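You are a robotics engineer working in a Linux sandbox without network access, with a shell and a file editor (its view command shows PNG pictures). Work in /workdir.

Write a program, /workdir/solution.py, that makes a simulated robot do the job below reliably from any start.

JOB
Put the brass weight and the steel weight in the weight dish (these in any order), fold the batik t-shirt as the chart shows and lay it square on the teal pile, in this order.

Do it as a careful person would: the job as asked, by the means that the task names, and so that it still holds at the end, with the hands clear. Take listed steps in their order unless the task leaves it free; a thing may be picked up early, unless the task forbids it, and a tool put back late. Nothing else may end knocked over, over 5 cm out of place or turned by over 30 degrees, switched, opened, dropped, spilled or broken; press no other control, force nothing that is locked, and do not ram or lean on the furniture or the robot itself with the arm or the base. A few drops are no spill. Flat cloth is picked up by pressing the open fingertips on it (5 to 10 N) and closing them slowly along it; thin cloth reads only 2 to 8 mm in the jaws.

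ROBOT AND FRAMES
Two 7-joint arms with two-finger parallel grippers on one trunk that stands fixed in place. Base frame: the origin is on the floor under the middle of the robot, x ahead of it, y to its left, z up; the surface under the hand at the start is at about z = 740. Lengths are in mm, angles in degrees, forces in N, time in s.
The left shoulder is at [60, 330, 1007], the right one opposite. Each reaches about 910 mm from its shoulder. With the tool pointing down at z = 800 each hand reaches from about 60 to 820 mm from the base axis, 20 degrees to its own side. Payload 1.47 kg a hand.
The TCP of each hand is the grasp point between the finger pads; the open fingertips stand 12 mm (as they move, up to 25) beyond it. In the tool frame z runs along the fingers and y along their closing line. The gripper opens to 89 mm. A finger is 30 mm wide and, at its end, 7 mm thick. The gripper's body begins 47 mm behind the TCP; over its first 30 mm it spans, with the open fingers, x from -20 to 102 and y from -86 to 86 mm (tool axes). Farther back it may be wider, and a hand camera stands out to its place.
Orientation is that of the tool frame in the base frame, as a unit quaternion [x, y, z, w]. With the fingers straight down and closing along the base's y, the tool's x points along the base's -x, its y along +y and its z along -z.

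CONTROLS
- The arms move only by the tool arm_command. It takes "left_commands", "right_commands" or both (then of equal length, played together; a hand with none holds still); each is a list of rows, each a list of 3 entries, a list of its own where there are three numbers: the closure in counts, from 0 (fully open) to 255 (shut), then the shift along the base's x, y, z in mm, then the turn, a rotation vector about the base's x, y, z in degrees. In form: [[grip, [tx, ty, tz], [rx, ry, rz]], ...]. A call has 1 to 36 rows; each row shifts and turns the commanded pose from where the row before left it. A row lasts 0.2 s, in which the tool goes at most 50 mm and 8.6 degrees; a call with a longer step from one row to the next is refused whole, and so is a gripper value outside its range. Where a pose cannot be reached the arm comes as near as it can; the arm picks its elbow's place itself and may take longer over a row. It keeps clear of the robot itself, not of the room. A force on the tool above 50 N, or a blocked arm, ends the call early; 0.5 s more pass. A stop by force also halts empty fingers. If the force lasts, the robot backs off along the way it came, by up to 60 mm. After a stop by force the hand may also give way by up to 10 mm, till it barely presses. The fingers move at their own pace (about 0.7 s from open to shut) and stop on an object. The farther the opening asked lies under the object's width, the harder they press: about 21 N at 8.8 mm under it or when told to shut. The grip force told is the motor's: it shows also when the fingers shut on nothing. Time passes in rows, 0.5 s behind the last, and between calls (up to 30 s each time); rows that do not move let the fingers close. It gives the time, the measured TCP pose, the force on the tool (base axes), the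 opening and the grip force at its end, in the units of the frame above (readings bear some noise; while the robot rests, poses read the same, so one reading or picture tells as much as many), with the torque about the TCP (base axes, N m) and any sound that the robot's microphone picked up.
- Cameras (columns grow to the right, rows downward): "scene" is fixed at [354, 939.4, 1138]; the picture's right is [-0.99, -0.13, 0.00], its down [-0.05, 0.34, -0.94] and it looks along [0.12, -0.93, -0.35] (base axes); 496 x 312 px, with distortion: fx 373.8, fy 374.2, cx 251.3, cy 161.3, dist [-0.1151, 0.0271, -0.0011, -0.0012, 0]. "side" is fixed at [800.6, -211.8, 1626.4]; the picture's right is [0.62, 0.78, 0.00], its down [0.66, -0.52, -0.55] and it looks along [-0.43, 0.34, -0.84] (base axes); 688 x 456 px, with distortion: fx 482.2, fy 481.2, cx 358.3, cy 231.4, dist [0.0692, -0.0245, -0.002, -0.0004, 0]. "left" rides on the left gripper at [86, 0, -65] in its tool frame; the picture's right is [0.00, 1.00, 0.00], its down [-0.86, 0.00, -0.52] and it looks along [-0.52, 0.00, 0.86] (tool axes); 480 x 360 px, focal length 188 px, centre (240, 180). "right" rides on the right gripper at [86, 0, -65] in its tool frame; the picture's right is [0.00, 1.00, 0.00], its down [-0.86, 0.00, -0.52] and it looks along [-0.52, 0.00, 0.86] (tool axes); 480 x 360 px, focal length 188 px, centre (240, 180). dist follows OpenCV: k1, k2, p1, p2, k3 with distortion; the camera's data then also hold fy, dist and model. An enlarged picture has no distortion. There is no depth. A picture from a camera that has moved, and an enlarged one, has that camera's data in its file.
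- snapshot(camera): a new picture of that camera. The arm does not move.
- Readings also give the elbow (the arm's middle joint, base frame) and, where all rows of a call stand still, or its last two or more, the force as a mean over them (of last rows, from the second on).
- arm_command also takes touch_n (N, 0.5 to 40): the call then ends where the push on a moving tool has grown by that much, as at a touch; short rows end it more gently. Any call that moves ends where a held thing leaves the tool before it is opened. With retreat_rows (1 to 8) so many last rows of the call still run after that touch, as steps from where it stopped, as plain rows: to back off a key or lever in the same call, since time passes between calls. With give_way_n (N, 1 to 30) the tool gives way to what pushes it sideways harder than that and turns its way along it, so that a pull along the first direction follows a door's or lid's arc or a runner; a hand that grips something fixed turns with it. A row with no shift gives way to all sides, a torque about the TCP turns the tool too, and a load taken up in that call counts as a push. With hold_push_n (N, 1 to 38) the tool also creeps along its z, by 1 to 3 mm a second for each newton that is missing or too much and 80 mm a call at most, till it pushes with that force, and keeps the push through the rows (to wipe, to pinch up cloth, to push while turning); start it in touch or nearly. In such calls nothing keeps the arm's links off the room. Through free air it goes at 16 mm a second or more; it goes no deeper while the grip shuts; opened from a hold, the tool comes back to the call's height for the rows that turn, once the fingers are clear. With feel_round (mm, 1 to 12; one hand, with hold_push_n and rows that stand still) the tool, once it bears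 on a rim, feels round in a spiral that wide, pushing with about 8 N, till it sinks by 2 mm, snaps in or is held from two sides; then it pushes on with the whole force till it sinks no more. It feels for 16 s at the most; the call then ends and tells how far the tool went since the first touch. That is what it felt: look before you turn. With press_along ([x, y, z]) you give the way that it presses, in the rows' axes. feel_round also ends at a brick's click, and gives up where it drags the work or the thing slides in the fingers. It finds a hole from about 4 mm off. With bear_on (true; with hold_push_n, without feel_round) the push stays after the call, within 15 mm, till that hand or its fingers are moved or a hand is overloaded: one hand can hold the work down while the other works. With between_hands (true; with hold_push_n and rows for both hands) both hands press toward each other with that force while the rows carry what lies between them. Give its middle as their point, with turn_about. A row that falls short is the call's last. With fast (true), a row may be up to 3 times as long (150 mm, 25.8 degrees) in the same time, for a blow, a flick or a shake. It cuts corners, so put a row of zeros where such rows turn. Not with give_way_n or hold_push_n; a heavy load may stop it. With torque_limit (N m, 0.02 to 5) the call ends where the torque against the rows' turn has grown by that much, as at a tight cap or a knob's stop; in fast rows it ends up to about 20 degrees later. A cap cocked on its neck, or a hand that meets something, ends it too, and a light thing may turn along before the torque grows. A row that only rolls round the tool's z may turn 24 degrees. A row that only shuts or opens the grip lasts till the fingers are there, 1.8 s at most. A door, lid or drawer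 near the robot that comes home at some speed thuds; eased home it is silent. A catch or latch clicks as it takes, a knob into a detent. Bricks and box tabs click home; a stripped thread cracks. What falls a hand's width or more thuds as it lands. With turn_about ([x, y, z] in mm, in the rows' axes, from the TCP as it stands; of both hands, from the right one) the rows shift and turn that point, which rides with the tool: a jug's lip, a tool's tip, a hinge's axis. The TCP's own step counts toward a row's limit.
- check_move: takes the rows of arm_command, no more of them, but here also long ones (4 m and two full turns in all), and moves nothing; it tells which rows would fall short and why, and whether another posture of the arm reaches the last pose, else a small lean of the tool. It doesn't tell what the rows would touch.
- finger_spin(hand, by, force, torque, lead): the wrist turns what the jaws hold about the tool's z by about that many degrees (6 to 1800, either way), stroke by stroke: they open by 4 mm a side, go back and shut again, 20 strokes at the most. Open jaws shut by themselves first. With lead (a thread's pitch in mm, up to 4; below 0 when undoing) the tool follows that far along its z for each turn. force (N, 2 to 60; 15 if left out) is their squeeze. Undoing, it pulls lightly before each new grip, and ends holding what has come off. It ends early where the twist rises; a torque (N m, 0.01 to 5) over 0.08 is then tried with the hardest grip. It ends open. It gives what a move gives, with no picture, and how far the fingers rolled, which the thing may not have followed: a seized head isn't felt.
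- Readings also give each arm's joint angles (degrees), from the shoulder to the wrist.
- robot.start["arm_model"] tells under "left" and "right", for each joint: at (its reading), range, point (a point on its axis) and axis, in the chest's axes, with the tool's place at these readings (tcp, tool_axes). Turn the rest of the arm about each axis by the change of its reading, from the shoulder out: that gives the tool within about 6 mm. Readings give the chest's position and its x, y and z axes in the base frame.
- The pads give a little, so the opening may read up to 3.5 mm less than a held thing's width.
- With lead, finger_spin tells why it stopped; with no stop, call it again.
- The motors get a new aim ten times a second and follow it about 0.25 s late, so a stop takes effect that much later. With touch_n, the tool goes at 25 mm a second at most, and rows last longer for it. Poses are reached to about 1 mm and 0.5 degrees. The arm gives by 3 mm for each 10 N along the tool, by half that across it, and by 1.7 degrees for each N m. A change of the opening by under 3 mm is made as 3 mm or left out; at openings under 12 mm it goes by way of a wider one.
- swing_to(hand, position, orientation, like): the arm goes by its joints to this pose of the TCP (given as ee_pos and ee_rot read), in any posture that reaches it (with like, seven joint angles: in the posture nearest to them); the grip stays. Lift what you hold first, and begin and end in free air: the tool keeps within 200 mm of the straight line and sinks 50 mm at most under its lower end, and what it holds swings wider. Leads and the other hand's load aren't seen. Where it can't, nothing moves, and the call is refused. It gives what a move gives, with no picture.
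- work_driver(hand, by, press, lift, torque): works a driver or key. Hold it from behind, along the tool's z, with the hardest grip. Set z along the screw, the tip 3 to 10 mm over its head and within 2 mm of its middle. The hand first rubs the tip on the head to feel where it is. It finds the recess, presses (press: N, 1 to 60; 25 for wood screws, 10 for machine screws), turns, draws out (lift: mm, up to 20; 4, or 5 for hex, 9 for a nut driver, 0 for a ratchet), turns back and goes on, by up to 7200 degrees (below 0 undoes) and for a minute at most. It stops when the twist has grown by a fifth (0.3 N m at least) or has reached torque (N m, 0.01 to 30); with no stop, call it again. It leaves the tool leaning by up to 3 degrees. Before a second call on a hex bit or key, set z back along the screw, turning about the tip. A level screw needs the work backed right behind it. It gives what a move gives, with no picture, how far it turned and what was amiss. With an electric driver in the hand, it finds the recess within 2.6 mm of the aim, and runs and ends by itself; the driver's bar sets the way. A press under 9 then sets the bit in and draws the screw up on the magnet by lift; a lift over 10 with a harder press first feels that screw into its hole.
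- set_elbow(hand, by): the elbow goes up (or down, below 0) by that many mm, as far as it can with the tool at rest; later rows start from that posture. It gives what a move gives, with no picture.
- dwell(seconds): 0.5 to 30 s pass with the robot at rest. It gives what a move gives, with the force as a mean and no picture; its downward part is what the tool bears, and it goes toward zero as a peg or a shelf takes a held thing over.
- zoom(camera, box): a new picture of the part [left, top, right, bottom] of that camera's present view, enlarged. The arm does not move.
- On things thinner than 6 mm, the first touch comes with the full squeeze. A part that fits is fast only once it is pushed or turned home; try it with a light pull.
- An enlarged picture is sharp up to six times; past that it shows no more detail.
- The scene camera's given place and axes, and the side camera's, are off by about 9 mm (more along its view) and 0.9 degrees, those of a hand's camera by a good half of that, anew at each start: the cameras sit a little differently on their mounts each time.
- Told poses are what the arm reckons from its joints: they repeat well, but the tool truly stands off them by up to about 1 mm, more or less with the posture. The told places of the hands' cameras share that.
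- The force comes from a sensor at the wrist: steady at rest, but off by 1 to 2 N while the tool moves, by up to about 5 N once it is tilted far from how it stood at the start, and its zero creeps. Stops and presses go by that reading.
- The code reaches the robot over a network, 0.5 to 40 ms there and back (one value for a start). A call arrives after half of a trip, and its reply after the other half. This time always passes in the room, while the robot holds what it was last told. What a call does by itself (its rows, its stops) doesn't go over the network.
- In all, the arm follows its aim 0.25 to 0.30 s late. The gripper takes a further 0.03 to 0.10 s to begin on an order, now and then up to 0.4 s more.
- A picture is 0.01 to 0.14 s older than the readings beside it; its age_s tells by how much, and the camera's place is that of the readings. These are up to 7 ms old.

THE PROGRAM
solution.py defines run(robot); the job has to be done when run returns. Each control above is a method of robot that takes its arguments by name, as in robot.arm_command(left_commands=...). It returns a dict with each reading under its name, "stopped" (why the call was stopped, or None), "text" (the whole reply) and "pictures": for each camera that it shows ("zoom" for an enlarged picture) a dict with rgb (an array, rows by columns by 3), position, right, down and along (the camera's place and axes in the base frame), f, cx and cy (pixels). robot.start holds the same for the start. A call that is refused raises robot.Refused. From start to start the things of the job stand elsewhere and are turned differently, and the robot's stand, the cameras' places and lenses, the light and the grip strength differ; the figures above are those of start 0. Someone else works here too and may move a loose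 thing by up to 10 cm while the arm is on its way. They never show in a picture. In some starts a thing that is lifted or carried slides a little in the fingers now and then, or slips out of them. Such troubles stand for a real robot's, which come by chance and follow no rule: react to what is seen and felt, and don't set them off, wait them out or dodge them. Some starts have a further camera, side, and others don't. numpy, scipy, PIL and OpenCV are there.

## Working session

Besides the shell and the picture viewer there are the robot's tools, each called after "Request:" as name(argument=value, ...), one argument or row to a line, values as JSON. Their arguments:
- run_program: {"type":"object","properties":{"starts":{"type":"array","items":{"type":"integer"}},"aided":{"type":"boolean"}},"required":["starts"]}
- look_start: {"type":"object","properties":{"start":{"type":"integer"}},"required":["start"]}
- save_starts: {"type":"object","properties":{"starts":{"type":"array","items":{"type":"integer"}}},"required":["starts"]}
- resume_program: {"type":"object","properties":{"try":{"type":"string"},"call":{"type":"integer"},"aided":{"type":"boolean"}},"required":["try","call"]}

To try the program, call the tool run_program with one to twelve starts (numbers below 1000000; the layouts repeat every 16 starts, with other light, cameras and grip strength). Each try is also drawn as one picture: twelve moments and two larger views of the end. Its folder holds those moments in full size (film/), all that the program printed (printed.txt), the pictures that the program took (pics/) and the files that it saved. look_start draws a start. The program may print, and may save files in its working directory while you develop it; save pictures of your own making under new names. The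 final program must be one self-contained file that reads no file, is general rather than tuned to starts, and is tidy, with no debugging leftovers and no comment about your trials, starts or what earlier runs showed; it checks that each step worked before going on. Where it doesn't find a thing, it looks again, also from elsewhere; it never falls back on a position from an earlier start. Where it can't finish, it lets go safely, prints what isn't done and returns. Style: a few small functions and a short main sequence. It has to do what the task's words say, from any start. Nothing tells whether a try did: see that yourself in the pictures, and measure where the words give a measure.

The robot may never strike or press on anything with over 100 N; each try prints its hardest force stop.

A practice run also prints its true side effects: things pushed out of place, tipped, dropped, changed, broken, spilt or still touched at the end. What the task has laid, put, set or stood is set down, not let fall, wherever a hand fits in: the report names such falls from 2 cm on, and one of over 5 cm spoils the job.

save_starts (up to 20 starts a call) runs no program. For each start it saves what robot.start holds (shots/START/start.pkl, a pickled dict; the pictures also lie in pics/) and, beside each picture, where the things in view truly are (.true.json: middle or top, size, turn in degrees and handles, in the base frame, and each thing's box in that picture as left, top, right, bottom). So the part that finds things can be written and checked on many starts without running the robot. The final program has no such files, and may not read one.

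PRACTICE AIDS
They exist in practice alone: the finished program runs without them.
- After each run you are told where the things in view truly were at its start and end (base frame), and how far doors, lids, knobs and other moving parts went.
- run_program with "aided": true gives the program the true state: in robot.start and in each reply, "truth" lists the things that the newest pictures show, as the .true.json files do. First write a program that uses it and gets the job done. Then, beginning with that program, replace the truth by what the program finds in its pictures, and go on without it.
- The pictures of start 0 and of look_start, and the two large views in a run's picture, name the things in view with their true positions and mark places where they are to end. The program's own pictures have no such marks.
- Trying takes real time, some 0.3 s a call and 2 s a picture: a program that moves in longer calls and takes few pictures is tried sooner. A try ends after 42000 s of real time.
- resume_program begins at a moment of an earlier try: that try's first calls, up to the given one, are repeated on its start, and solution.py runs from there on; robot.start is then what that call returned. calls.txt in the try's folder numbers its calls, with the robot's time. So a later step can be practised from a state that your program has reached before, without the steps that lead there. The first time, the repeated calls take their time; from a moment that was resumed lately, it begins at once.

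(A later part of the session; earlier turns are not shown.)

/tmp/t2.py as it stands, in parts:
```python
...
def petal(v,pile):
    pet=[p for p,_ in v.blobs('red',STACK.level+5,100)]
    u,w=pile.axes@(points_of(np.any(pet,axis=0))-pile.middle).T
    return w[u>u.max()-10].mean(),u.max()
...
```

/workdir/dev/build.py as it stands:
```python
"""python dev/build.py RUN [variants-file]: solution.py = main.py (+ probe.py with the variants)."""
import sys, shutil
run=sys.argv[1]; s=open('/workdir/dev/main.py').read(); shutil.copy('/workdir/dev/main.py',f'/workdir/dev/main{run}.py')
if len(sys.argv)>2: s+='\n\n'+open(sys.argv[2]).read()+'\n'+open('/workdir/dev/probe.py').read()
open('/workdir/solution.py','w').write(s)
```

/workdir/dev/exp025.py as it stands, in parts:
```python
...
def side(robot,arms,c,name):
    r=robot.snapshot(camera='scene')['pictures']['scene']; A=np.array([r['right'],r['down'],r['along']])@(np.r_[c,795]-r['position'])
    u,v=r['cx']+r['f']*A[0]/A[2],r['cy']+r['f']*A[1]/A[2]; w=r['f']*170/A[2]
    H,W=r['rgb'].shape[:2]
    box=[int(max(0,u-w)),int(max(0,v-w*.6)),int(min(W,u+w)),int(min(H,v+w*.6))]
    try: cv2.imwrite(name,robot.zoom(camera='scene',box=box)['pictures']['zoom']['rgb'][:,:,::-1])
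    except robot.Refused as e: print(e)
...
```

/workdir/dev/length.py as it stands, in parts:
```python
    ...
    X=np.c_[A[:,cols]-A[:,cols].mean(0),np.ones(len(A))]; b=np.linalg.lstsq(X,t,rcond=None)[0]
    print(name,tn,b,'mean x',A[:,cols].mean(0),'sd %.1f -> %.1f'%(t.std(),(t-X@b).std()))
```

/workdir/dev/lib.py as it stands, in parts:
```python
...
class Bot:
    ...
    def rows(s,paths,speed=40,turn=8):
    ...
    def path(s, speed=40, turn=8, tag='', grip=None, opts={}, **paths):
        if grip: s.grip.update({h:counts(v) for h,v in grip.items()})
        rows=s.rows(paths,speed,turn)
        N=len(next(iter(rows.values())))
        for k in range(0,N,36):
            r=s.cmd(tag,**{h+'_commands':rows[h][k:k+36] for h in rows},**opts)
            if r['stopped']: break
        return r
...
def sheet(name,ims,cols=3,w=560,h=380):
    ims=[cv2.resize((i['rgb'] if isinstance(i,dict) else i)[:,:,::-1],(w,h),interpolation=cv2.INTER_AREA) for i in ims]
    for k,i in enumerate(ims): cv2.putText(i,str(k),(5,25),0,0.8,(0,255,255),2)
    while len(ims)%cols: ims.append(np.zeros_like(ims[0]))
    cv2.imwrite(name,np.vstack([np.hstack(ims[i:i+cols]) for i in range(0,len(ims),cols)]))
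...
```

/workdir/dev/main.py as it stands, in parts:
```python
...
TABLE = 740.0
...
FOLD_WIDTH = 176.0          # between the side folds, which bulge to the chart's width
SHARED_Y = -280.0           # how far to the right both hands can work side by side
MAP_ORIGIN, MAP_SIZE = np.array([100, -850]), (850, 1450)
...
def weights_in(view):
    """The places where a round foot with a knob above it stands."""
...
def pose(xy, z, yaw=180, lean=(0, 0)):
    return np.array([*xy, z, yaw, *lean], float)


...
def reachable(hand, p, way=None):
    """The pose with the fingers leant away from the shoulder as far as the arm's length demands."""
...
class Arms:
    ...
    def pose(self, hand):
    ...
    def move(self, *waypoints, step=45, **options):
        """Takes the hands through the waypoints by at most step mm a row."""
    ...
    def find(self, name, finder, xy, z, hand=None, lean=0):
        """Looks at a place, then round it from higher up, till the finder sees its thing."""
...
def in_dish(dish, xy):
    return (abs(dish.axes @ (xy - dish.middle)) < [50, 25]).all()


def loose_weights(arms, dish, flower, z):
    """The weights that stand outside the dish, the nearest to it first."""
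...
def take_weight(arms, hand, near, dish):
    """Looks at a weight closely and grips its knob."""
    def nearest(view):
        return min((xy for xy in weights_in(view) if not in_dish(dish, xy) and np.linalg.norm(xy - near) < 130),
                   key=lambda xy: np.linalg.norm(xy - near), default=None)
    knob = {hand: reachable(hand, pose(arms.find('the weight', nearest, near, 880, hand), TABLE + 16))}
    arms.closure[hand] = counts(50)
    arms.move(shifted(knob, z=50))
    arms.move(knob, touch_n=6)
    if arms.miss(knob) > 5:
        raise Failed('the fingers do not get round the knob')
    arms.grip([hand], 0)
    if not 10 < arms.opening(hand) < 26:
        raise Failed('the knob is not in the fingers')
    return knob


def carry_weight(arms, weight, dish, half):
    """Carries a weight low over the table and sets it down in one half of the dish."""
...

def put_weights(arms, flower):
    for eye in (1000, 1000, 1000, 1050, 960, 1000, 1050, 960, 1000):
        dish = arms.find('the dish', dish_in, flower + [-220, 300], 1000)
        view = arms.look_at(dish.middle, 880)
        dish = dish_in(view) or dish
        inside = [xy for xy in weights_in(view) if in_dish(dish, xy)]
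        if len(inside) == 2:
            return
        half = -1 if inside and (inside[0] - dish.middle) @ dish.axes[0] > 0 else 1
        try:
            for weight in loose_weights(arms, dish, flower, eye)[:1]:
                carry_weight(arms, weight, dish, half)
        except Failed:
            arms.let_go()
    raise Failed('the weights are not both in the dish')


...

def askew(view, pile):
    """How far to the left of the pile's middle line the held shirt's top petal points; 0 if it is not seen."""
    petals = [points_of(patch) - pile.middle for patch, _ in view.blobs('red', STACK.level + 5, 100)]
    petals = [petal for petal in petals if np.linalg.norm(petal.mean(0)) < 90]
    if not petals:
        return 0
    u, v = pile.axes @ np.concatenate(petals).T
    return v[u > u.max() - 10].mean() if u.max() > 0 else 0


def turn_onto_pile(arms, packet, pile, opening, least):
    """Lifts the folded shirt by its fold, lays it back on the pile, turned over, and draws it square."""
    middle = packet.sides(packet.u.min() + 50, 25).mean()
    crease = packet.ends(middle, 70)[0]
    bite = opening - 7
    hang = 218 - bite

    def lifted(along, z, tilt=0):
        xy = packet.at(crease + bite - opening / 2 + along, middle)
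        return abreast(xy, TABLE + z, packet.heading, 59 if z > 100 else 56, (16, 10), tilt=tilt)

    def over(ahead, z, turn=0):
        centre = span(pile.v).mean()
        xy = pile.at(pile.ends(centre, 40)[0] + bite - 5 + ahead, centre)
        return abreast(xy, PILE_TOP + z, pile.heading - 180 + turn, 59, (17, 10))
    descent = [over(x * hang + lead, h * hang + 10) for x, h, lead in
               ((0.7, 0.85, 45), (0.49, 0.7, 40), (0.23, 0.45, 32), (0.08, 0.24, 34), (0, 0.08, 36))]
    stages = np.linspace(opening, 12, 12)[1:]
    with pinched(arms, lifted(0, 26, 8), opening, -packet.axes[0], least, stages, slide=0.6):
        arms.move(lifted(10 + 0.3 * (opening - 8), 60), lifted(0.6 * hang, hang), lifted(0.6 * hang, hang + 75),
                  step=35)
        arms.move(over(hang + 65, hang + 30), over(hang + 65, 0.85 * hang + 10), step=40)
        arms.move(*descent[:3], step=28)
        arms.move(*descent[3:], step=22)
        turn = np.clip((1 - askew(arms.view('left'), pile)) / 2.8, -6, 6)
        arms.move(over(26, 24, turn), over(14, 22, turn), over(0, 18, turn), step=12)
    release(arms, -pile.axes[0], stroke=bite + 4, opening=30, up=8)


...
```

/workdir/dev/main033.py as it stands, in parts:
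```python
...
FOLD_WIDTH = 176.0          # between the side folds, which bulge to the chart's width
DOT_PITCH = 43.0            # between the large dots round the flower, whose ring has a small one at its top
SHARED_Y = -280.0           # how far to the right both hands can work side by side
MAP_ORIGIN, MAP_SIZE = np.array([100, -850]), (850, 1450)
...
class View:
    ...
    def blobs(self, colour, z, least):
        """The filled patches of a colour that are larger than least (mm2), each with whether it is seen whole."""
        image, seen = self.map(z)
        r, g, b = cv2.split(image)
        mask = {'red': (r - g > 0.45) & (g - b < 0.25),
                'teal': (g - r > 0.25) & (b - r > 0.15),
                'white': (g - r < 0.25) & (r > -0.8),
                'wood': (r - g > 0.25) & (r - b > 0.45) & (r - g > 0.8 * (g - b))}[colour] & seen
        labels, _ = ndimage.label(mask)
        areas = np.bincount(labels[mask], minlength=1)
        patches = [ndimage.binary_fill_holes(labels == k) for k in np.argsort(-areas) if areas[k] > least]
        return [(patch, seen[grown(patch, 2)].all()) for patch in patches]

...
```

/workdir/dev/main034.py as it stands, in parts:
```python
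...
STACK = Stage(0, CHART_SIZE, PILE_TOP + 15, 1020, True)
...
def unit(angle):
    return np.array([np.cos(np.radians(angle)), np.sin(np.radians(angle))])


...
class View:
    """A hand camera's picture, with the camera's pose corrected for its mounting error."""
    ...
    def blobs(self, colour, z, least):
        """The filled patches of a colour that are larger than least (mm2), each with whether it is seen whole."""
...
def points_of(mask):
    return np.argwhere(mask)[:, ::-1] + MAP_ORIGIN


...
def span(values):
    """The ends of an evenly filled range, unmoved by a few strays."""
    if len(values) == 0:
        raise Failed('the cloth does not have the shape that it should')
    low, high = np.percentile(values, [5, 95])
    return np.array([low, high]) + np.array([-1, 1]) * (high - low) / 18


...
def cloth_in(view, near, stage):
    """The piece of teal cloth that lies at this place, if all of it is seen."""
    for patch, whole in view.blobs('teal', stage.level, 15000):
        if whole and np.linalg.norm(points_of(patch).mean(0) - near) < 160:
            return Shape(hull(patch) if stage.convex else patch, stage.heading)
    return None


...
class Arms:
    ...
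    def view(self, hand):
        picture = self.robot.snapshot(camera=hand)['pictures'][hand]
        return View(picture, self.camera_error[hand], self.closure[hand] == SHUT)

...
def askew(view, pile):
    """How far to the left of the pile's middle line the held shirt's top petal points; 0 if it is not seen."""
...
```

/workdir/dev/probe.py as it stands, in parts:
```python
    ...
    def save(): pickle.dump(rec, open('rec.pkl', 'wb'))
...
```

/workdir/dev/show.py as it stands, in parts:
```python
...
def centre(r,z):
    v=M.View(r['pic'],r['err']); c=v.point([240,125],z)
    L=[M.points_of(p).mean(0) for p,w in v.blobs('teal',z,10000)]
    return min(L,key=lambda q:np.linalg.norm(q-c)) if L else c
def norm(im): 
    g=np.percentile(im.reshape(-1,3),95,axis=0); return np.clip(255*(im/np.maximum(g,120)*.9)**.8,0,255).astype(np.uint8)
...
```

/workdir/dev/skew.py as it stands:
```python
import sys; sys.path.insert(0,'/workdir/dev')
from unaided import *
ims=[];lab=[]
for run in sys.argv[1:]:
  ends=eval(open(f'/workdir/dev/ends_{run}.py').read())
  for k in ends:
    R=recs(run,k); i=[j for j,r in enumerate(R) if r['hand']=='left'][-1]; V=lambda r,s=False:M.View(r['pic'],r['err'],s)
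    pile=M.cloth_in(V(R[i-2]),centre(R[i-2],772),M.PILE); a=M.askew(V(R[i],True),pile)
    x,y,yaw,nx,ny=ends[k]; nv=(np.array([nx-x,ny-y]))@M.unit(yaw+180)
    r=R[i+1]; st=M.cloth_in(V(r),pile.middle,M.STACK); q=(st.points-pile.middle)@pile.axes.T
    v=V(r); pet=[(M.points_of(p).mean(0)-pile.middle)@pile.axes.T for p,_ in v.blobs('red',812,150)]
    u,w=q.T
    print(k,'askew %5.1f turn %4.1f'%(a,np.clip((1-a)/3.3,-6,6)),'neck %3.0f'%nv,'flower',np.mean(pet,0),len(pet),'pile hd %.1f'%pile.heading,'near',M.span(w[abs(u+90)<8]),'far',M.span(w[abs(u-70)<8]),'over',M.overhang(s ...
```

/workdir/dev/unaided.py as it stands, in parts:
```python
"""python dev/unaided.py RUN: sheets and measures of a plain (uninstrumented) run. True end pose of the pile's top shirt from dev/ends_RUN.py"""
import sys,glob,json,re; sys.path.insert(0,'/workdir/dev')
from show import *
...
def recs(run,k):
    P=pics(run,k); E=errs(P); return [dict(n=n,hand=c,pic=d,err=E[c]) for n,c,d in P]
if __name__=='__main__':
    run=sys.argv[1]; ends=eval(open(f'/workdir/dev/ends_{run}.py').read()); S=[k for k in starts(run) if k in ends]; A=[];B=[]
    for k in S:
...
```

```bash
cd /workdir && cat > dev/side.py <<'E'
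import sys; sys.path.insert(0,'/workdir/dev')
from unaided import *
import importlib.util
def load(n):
    sp=importlib.util.spec_from_file_location('m'+n,f'/workdir/dev/main{n}.py'); m=importlib.util.module_from_spec(sp); sp.loader.exec_module(m); return m
MM={n:load(n) for n in ('024','030','033','034')}; rows=[]; ims=[]; lab=[]
for run in MM:
  ends=eval(open(f'/workdir/dev/ends_{run}.py').read()); m=MM[run]
  for k in ends:
    if k==349: continue
    R=recs(run,k); i=[j for j,r in enumerate(R) if r['hand']=='left'][-1]; V=lambda r,s=False,m=M:m.View(r['pic'],r['err'],s)
    pile=M.cloth_in(V(R[i-2]),centre(R[i-2],772),M.PILE)
    turn=np.clip((1-m.askew(V(R[i],True,m),pile))/(2.8 if run=='034' else 3.3),-6,6)
    dots=MM['033'].askew(V(R[i],True,MM['033']),pile); view=V(R[i],True)
    pet=[M.points_of(p)-pile.middle for p,_ in view.blobs('red',M.STACK.level+5,100)]
    u,v=pile.axes@np.concatenate(pet).T; tip=v[u>u.max()-10].mean(); tu=u.max()
    cl=view.blobs('teal',M.STACK.level,5000)[0][0]; cu,cv=pile.axes@(M.points_of(cl)-pile.middle).T
    s=cv>0; lu=cu[s].max(); lv=cv[s&(cu>lu-3)].mean(); le=cv[abs(cu-70)<8].max()
    x,y,yaw,nx,ny=ends[k]; c=np.array([x,y]); ax=np.array([M.unit(yaw+90),M.unit(yaw+180)]); nk=(np.array([nx,ny])-c)@ax.T
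    st=M.cloth_in(V(R[i+1]),pile.middle,M.STACK); q=(st.points-pile.middle)@pile.axes.T; far=M.span(q[abs(q[:,0]-70)<8,1])
    print(run,k,'turn %4.1f dots %5.1f tip %5.1f u %2.0f ltip (%3.0f %3.0f) ledge %3.0f | neck %3.0f  far'%(turn,dots,tip,tu,lu,lv,le,nk[1]),far)
    rows.append((k,turn,dots,tip,tu,lu,lv,le,nk[1],far.mean()))
    if run=='034': ims.append(R[i]['pic']['rgb']); lab.append(k)
A=np.array(rows); np.save('/tmp/side.npy',A); np.set_printoptions(precision=2); sheet('/tmp/w.png',ims,lab,4,(400,300))
for name,cols in (('dots',[1,2]),('tip',[1,3]),('dots+tip',[1,2,3]),('ltip',[1,6]),('ledge',[1,7]),('dots+ltip',[1,2,6]),('tip+ltip',[1,3,6]),('tip+ledge',[1,3,7]),('dots+ledge',[1,2,7])):
    t=A[:,8]; X=np.c_[A[:,cols],np.ones(len(A))]; b=np.linalg.lstsq(X,t,rcond=None)[0]
    print(name,b,'sd %.1f -> %.1f'%(t.std(),(t-X@b).std()))
E
python dev/side.py
```

```text
024 336 turn  0.3 dots  -0.0 tip   0.6 u 27 ltip (114  55) ledge  92 | neck  -4  far [-91. 100.]
024 337 turn -3.8 dots  13.3 tip  15.4 u 37 ltip (130  64) ledge  85 | neck  16  far [-98.  94.]
024 338 turn -2.6 dots   9.3 tip   8.2 u 28 ltip (128  66) ledge  89 | neck   2  far [-91.  92.]
024 339 turn -3.2 dots  10.8 tip  11.6 u 39 ltip (125  67) ledge  88 | neck  10  far [-89.  96.]
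024 340 turn  0.8 dots  -1.7 tip  -0.0 u 29 ltip (118  49) ledge  86 | neck  -1  far [-87.  90.]
024 341 turn -0.7 dots   3.5 tip   2.7 u 20 ltip (128  57) ledge  97 | neck  -4  far [-97.  93.]
024 342 turn -5.1 dots  18.3 tip  16.2 u 32 ltip (118  74) ledge  95 | neck  11  far [-87.  92.]
024 343 turn -3.5 dots  12.3 tip  10.3 u 25 ltip (124  68) ledge  93 | neck  13  far [-87.  96.]
024 344 turn -0.8 dots  -0.1 tip   5.3 u 29 ltip (123  53) ledge  92 | neck   0  far [-98. 101.]
024 345 turn -2.1 dots   8.4 tip   8.7 u 37 ltip (113  53) ledge  86 | neck   2  far [-89.  97.]
024 346 turn -3.7 dots  11.8 tip  14.0 u 42 ltip (120  59) ledge  86 | neck   3  far [-93.  92.]
024 347 turn -3.6 dots  13.4 tip   9.0 u 37 ltip (112  33) ledge  94 | neck   9  far [-90.  92.]
030 348 turn -4.9 dots  19.5 tip  16.9 u 37 ltip (126  67) ledge  90 | neck   6  far [-92.  94.]
030 350 turn -3.2 dots  11.6 tip  12.2 u 21 ltip (134  68) ledge  98 | neck   2  far [-97.  89.]
030 351 turn -3.8 dots  14.7 tip  12.6 u 18 ltip (132  65) ledge 100 | neck  -0  far [-92.  93.]
030 352 turn -1.3 dots   3.3 tip   5.8 u 25 ltip (132  56) ledge  87 | neck   3  far [-100.   93.]
030 353 turn  0.3 dots  13.8 tip  11.4 u 41 ltip (132  68) ledge  90 | neck  14  far [-83.  93.]
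030 354 turn  0.3 dots  13.3 tip  14.8 u 49 ltip (123  60) ledge  94 | neck   9  far [-83.  98.]
030 355 turn -4.3 dots  16.5 tip  13.2 u 29 ltip (134  72) ledge  95 | neck   4  far [-104.   90.]
030 356 turn -5.6 dots  19.1 tip  14.5 u 40 ltip (126  74) ledge  90 | neck   6  far [-92.  84.]
030 357 turn -1.3 dots   4.2 tip   4.7 u 35 ltip (132  65) ledge  95 | neck   2  far [-90.  93.]
030 358 turn  0.3 dots  13.9 tip  14.5 u 41 ltip (122  67) ledge  89 | neck  23  far [-84.  95.]
030 359 turn -0.9 dots   4.1 tip   4.4 u 35 ltip (125  70) ledge  92 | neck   5  far [-93.  92.]
033 360 turn -5.9 dots  20.3 tip  16.8 u 27 ltip (121  30) ledge  95 | neck   5  far [-88.  96.]
033 361 turn -2.4 dots   8.9 tip  10.7 u 30 ltip (135  57) ledge  93 | neck  -6  far [-99.  90.]
033 362 turn -3.1 dots  11.2 tip  11.3 u 32 ltip (140  67) ledge  95 | neck   4  far [-90.  87.]
033 363 turn -1.6 dots   6.2 tip   5.2 u 30 ltip (130  60) ledge  87 | neck  -2  far [-98.  85.]
033 364 turn  2.1 dots  -5.9 tip  -6.4 u 39 ltip (114  53) ledge  91 | neck   1  far [-87.  96.]
033 365 turn -2.6 dots   9.7 tip  11.1 u 22 ltip (119  75) ledge  84 | neck   4  far [-97.  93.]
033 366 turn -4.2 dots  15.0 tip  13.0 u 34 ltip (121  64) ledge  80 | neck   4  far [-101.   88.]
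033 367 turn  0.7 dots  -1.4 tip   1.9 u 43 ltip (131  49) ledge  93 | neck  -2  far [-93.  98.]
033 368 turn  0.2 dots   0.5 tip   0.2 u 39 ltip (124  53) ledge  89 | neck  -6  far [-95.  93.]
033 369 turn -4.7 dots  16.7 tip  14.7 u 31 ltip (127  66) ledge 102 | neck   6  far [-96. 101.]
033 370 turn -6.0 dots  27.6 tip  23.4 u 36 ltip (126   3) ledge  98 | neck  14  far [-97.  98.]
033 371 turn -3.0 dots  10.9 tip   8.9 u 28 ltip (119  62) ledge  94 | neck   5  far [-97.  98.]
034 372 turn -1.7 dots   5.6 tip   5.9 u 33 ltip (123  55) ledge  99 | neck  -1  far [-92.  95.]
034 373 turn  0.6 dots  -5.2 tip  -0.7 u 55 ltip (140  31) ledge  81 | neck -16  far [-99.  91.]
034 374 turn -1.8 dots   3.3 tip   6.2 u 30 ltip (140  49) ledge  91 | neck -12  far [-102.   88.]
034 375 turn -3.7 dots  12.2 tip  11.5 u 27 ltip (124  63) ledge  98 | neck   1  far [-98.  90.]
034 376 turn -4.1 dots   9.6 tip  12.5 u 37 ltip (126  52) ledge 100 | neck -11  far [-95.  88.]
034 377 turn -4.6 dots  11.9 tip  13.8 u 28 ltip (133  62) ledge  94 | neck  -5  far [-102.   84.]
034 378 turn -2.9 dots  13.0 tip   9.3 u 24 ltip (118  24) ledge 101 | neck  10  far [-87. 101.]
034 379 turn -2.4 dots  12.3 tip   7.8 u 36 ltip (132  67) ledge  88 | neck  -1  far [-96.  84.]
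034 380 turn -5.3 dots  20.3 tip  15.8 u 26 ltip (123  69) ledge  99 | neck   9  far [-89.  94.]
034 381 turn  2.8 dots  30.2 tip  -6.7 u 57 ltip (137  56) ledge  84 | neck -14  far [-93.  87.]
034 382 turn -5.9 dots  21.5 tip  17.5 u 42 ltip (123  76) ledge  91 | neck   6  far [-90.  91.]
034 383 turn -6.0 dots  21.4 tip  18.2 u 29 ltip (128  76) ledge  90 | neck   1  far [-100.   98.]
dots [-0.49  0.29 -1.67] sd 7.7 -> 7.1
tip [ 2.1   1.34 -4.81] sd 7.7 -> 5.8
dots+tip [ 2.11  0.02  1.33 -4.86] sd 7.7 -> 5.8
ltip [-1.08  0.05 -3.08] sd 7.7 -> 7.3
ledge [-1.09  0.05 -4.3 ] sd 7.7 -> 7.3
dots+ltip [-0.47  0.28  0.05 -4.22] sd 7.7 -> 7.0
tip+ltip [ 2.1   1.33  0.03 -6.46] sd 7.7 -> 5.8
tip+ledge [ 2.12  1.34  0.03 -7.91] sd 7.7 -> 5.8
dots+ledge [-0.43  0.29  0.07 -7.61] sd 7.7 -> 7.1
```

View /tmp/w.png

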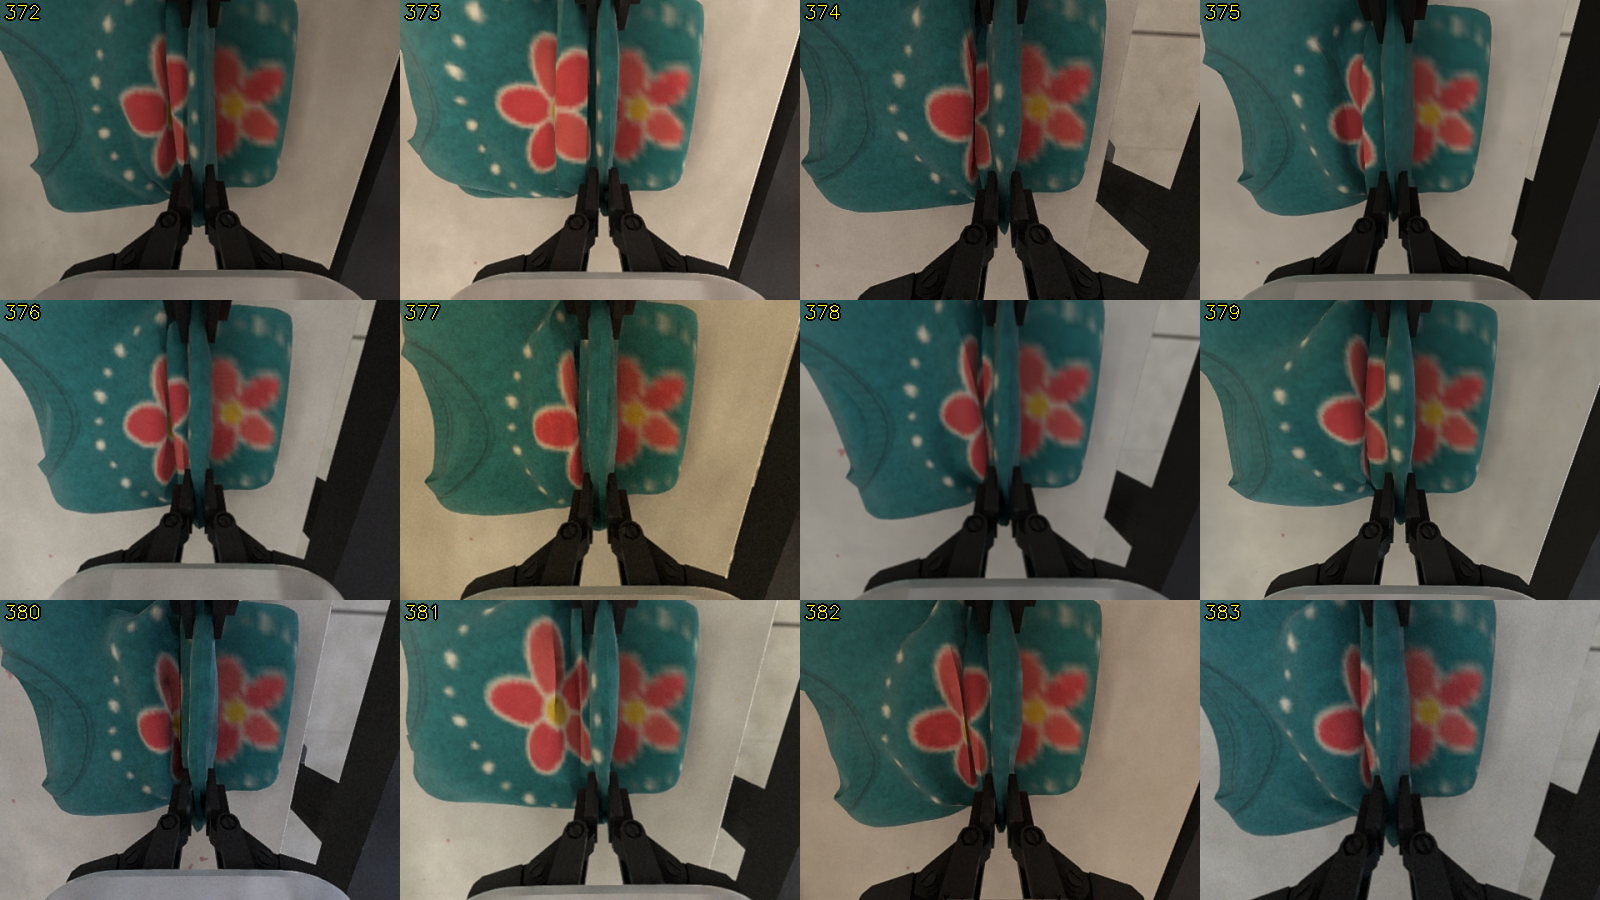

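```bash
cd /workdir && cmp solution.py dev/main034.py && python - <<'E'
import numpy as np
np.set_printoptions(precision=2,suppress=True)
A=np.load('/tmp/side.npy'); k,turn,dots,tip,tu,lu,lv,le,neck,far=A.T
d=tip+(dots-tip+21.5)%43-21.5
def fit(name,*cols):
    X=np.c_[tuple(cols)+(np.ones(len(A)),)]; b=np.linalg.lstsq(X,neck,rcond=None)[0]
    H=X@np.linalg.pinv(X); r=(neck-X@b); print(name,b,'sd %.1f  loo %.1f max %.0f'%(r.std(),(r/(1-np.diag(H))).std(),abs(r).max()))
fit('tip',turn,tip); fit('dots',turn,d); fit('both',turn,d,tip); fit('dots+u',turn,d,tu); fit('dots+lu',turn,d,lu)
print('dots - tip',(d-tip).min(),(d-tip).max())
E
```

```text
tip [ 2.1   1.34 -4.81] sd 5.8  loo 6.3 max 14
dots [ 3.15  1.36 -2.88] sd 4.9  loo 5.3 max 13
both [ 3.14  1.41 -0.06 -2.75] sd 4.9  loo 5.6 max 13
dots+u [ 3.33  1.38 -0.08  0.03] sd 4.9  loo 5.4 max 13
dots+lu [ 2.94  1.27 -0.29 34.12] sd 4.5  loo 4.9 max 14
dots - tip -6.12873303832241 4.594516199684538
```

```bash
cd /workdir && cp solution.py dev/good034.py && python - <<'E'
s=open('dev/main.py').read()
def rep(x,y):
    global s
    assert s.count(x)==1,x
    s=s.replace(x,y)
a=s.index('def askew(view, pile):'); b=s.index('def turn_onto_pile')
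s=s[:a]+'''def top_petal(view, pile):
    """The (u, v) from the pile's middle to the tip of the held shirt's top petal; (0, 0) if it is not seen."""
    petals = [points_of(patch) - pile.middle for patch, _ in view.blobs('red', STACK.level + 5, 100)]
    petals = [petal for petal in petals if np.linalg.norm(petal.mean(0)) < 90]
    if not petals:
        return 0, 0
    u, v = pile.axes @ np.concatenate(petals).T
    return (u.max(), v[u > u.max() - 10].mean()) if u.max() > 0 else (0, 0)


def top_dot(view, pile, about):
    """The v of the top of the held shirt's ring of dots, given about where it is."""
    cloth = view.blobs('teal', STACK.level + 5, 5000)
    dots = [points_of(patch) for patch, _ in view.blobs('white', STACK.level + 5, 8)
            if cloth and patch.sum() < 200 and cloth[0][0][patch].all()]
    if len(dots) < 3:
        return about
    u, v = pile.axes @ (np.concatenate(dots) - pile.middle).T
    wave = np.exp(2j * np.pi * (v[u > u.max() - 18] - about) / DOT_PITCH).mean()
    return about + DOT_PITCH * np.angle(-wave) / (2 * np.pi)


def last_draw(view, pile):
    """How far to turn the held shirt, and how much farther to draw it back, to bring its collar into place."""
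    ahead, aside = top_petal(view, pile)
    return np.clip((2 - top_dot(view, pile, aside)) / 2.6, -6, 6), np.clip(0.6 * (ahead - 38), 0, 14)


'''+s[b:]
rep("SHARED_Y = -280.0 ","DOT_PITCH = 43.0            # between the large dots round the flower, whose ring has a small one at its top\nSHARED_Y = -280.0 ")
rep("                'wood':","                'white': (g - r < 0.25) & (r > -0.8),\n                'wood':")
rep("""        turn = np.clip((1 - askew(arms.view('left'), pile)) / 2.8, -6, 6)
        arms.move(over(26, 24, turn), over(14, 22, turn), over(0, 18, turn), step=12)
""","""        turn, back = last_draw(arms.view('left'), pile)
        arms.move(over(26, 24, turn), over(14, 22, turn), over(-back, 18, turn), step=12)
""")
rep('''    """Looks at a weight closely and grips its knob."""
    def nearest(view):
        return min((xy for xy in weights_in(view) if not in_dish(dish, xy) and np.linalg.norm(xy - near) < 130),
                   key=lambda xy: np.linalg.norm(xy - near), default=None)
    knob = {hand: reachable(hand, pose(arms.find('the weight', nearest, near, 880, hand), TABLE + 16))}
''','''    """Looks at a weight closely and grips its knob."""
    inside = in_dish(dish, near)

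    def nearest(view):
        return min((xy for xy in weights_in(view) if in_dish(dish, xy) == inside and np.linalg.norm(xy - near) < 130),
                   key=lambda xy: np.linalg.norm(xy - near), default=None)
    place = arms.find('the weight', nearest, near, 880, hand)
    knob = {hand: reachable(hand, pose(place, TABLE + (21 if inside else 16)))}
''')
rep('''def put_weights(arms, flower):
''','''def put_weights(arms, flower):
    """Gets one weight into the dish's far half first, so that the other is not carried over it."""
''')
rep('''        half = -1 if inside and (inside[0] - dish.middle) @ dish.axes[0] > 0 else 1
        try:
            for weight in loose_weights(arms, dish, flower, eye)[:1]:
                carry_weight(arms, weight, dish, half)
''','''        in_the_way = [xy for xy in inside if (xy - dish.middle) @ dish.axes[0] < 20]
        try:
            for weight in (in_the_way or loose_weights(arms, dish, flower, eye))[:1]:
                carry_weight(arms, weight, dish, -1 if inside and not in_the_way else 1)
''')
open('dev/main.py','w').write(s)
E
awk 'length>120' dev/main.py; python dev/build.py 035 && python dev/fake.py; echo rc $?; python dev/fake.py 1 4; echo rc $?
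python - <<'E'
import sys; sys.path.insert(0,'/workdir/dev')
from unaided import *
for run in ('033','034'):
  for k in eval(open(f'/workdir/dev/ends_{run}.py').read()):
    R=recs(run,k); i=[j for j,r in enumerate(R) if r['hand']=='left'][-1]; V=lambda r,s=False:M.View(r['pic'],r['err'],s)
    pile=M.cloth_in(V(R[i-2]),centre(R[i-2],772),M.PILE); print(k,'%.1f %.1f'%M.last_draw(V(R[i],True),pile),end='; ')
E
sed -i 's/a=M.askew(V(R\[i\],True),pile)/t,bk=M.last_draw(V(R[i],True),pile)/; s/.askew %5.1f turn %4.1f.%(a,np.clip((1-a)\/3.3,-6,6))/"turn %4.1f back %4.1f"%(t,bk)/' dev/skew.py; grep -n "last_draw\|back" dev/skew.py
```

```text
rc 0
rc 0
360 -6.0 0.0; 361 -2.7 0.0; 362 -3.5 0.0; 363 -1.6 0.0; 364 3.0 0.7; 365 -2.9 0.0; 366 -5.0 0.0; 367 1.3 3.0; 368 0.6 0.9; 369 -5.6 0.0; 370 -6.0 0.0; 371 -3.4 0.0; 372 -1.4 0.0; 373 2.8 10.1; 374 -0.5 0.0; 375 -3.9 0.0; 376 -2.9 0.0; 377 -3.8 0.0; 378 -4.2 0.0; 379 -4.0 0.0; 380 -6.0 0.0; 381 5.7 11.3; 382 -6.0 2.3; 383 -6.0 0.0; 8:    pile=M.cloth_in(V(R[i-2]),centre(R[i-2],772),M.PILE); t,bk=M.last_draw(V(R[i],True),pile)
13:    print(k,"turn %4.1f back %4.1f"%(t,bk),'neck %3.0f'%nv,'flower',np.mean(pet,0),len(pet),'pile hd %.1f'%pile.heading,'near',M.span(w[abs(u+90)<8]),'far',M.span(w[abs(u-70)<8]),'over',M.overhang(st,pile))
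```

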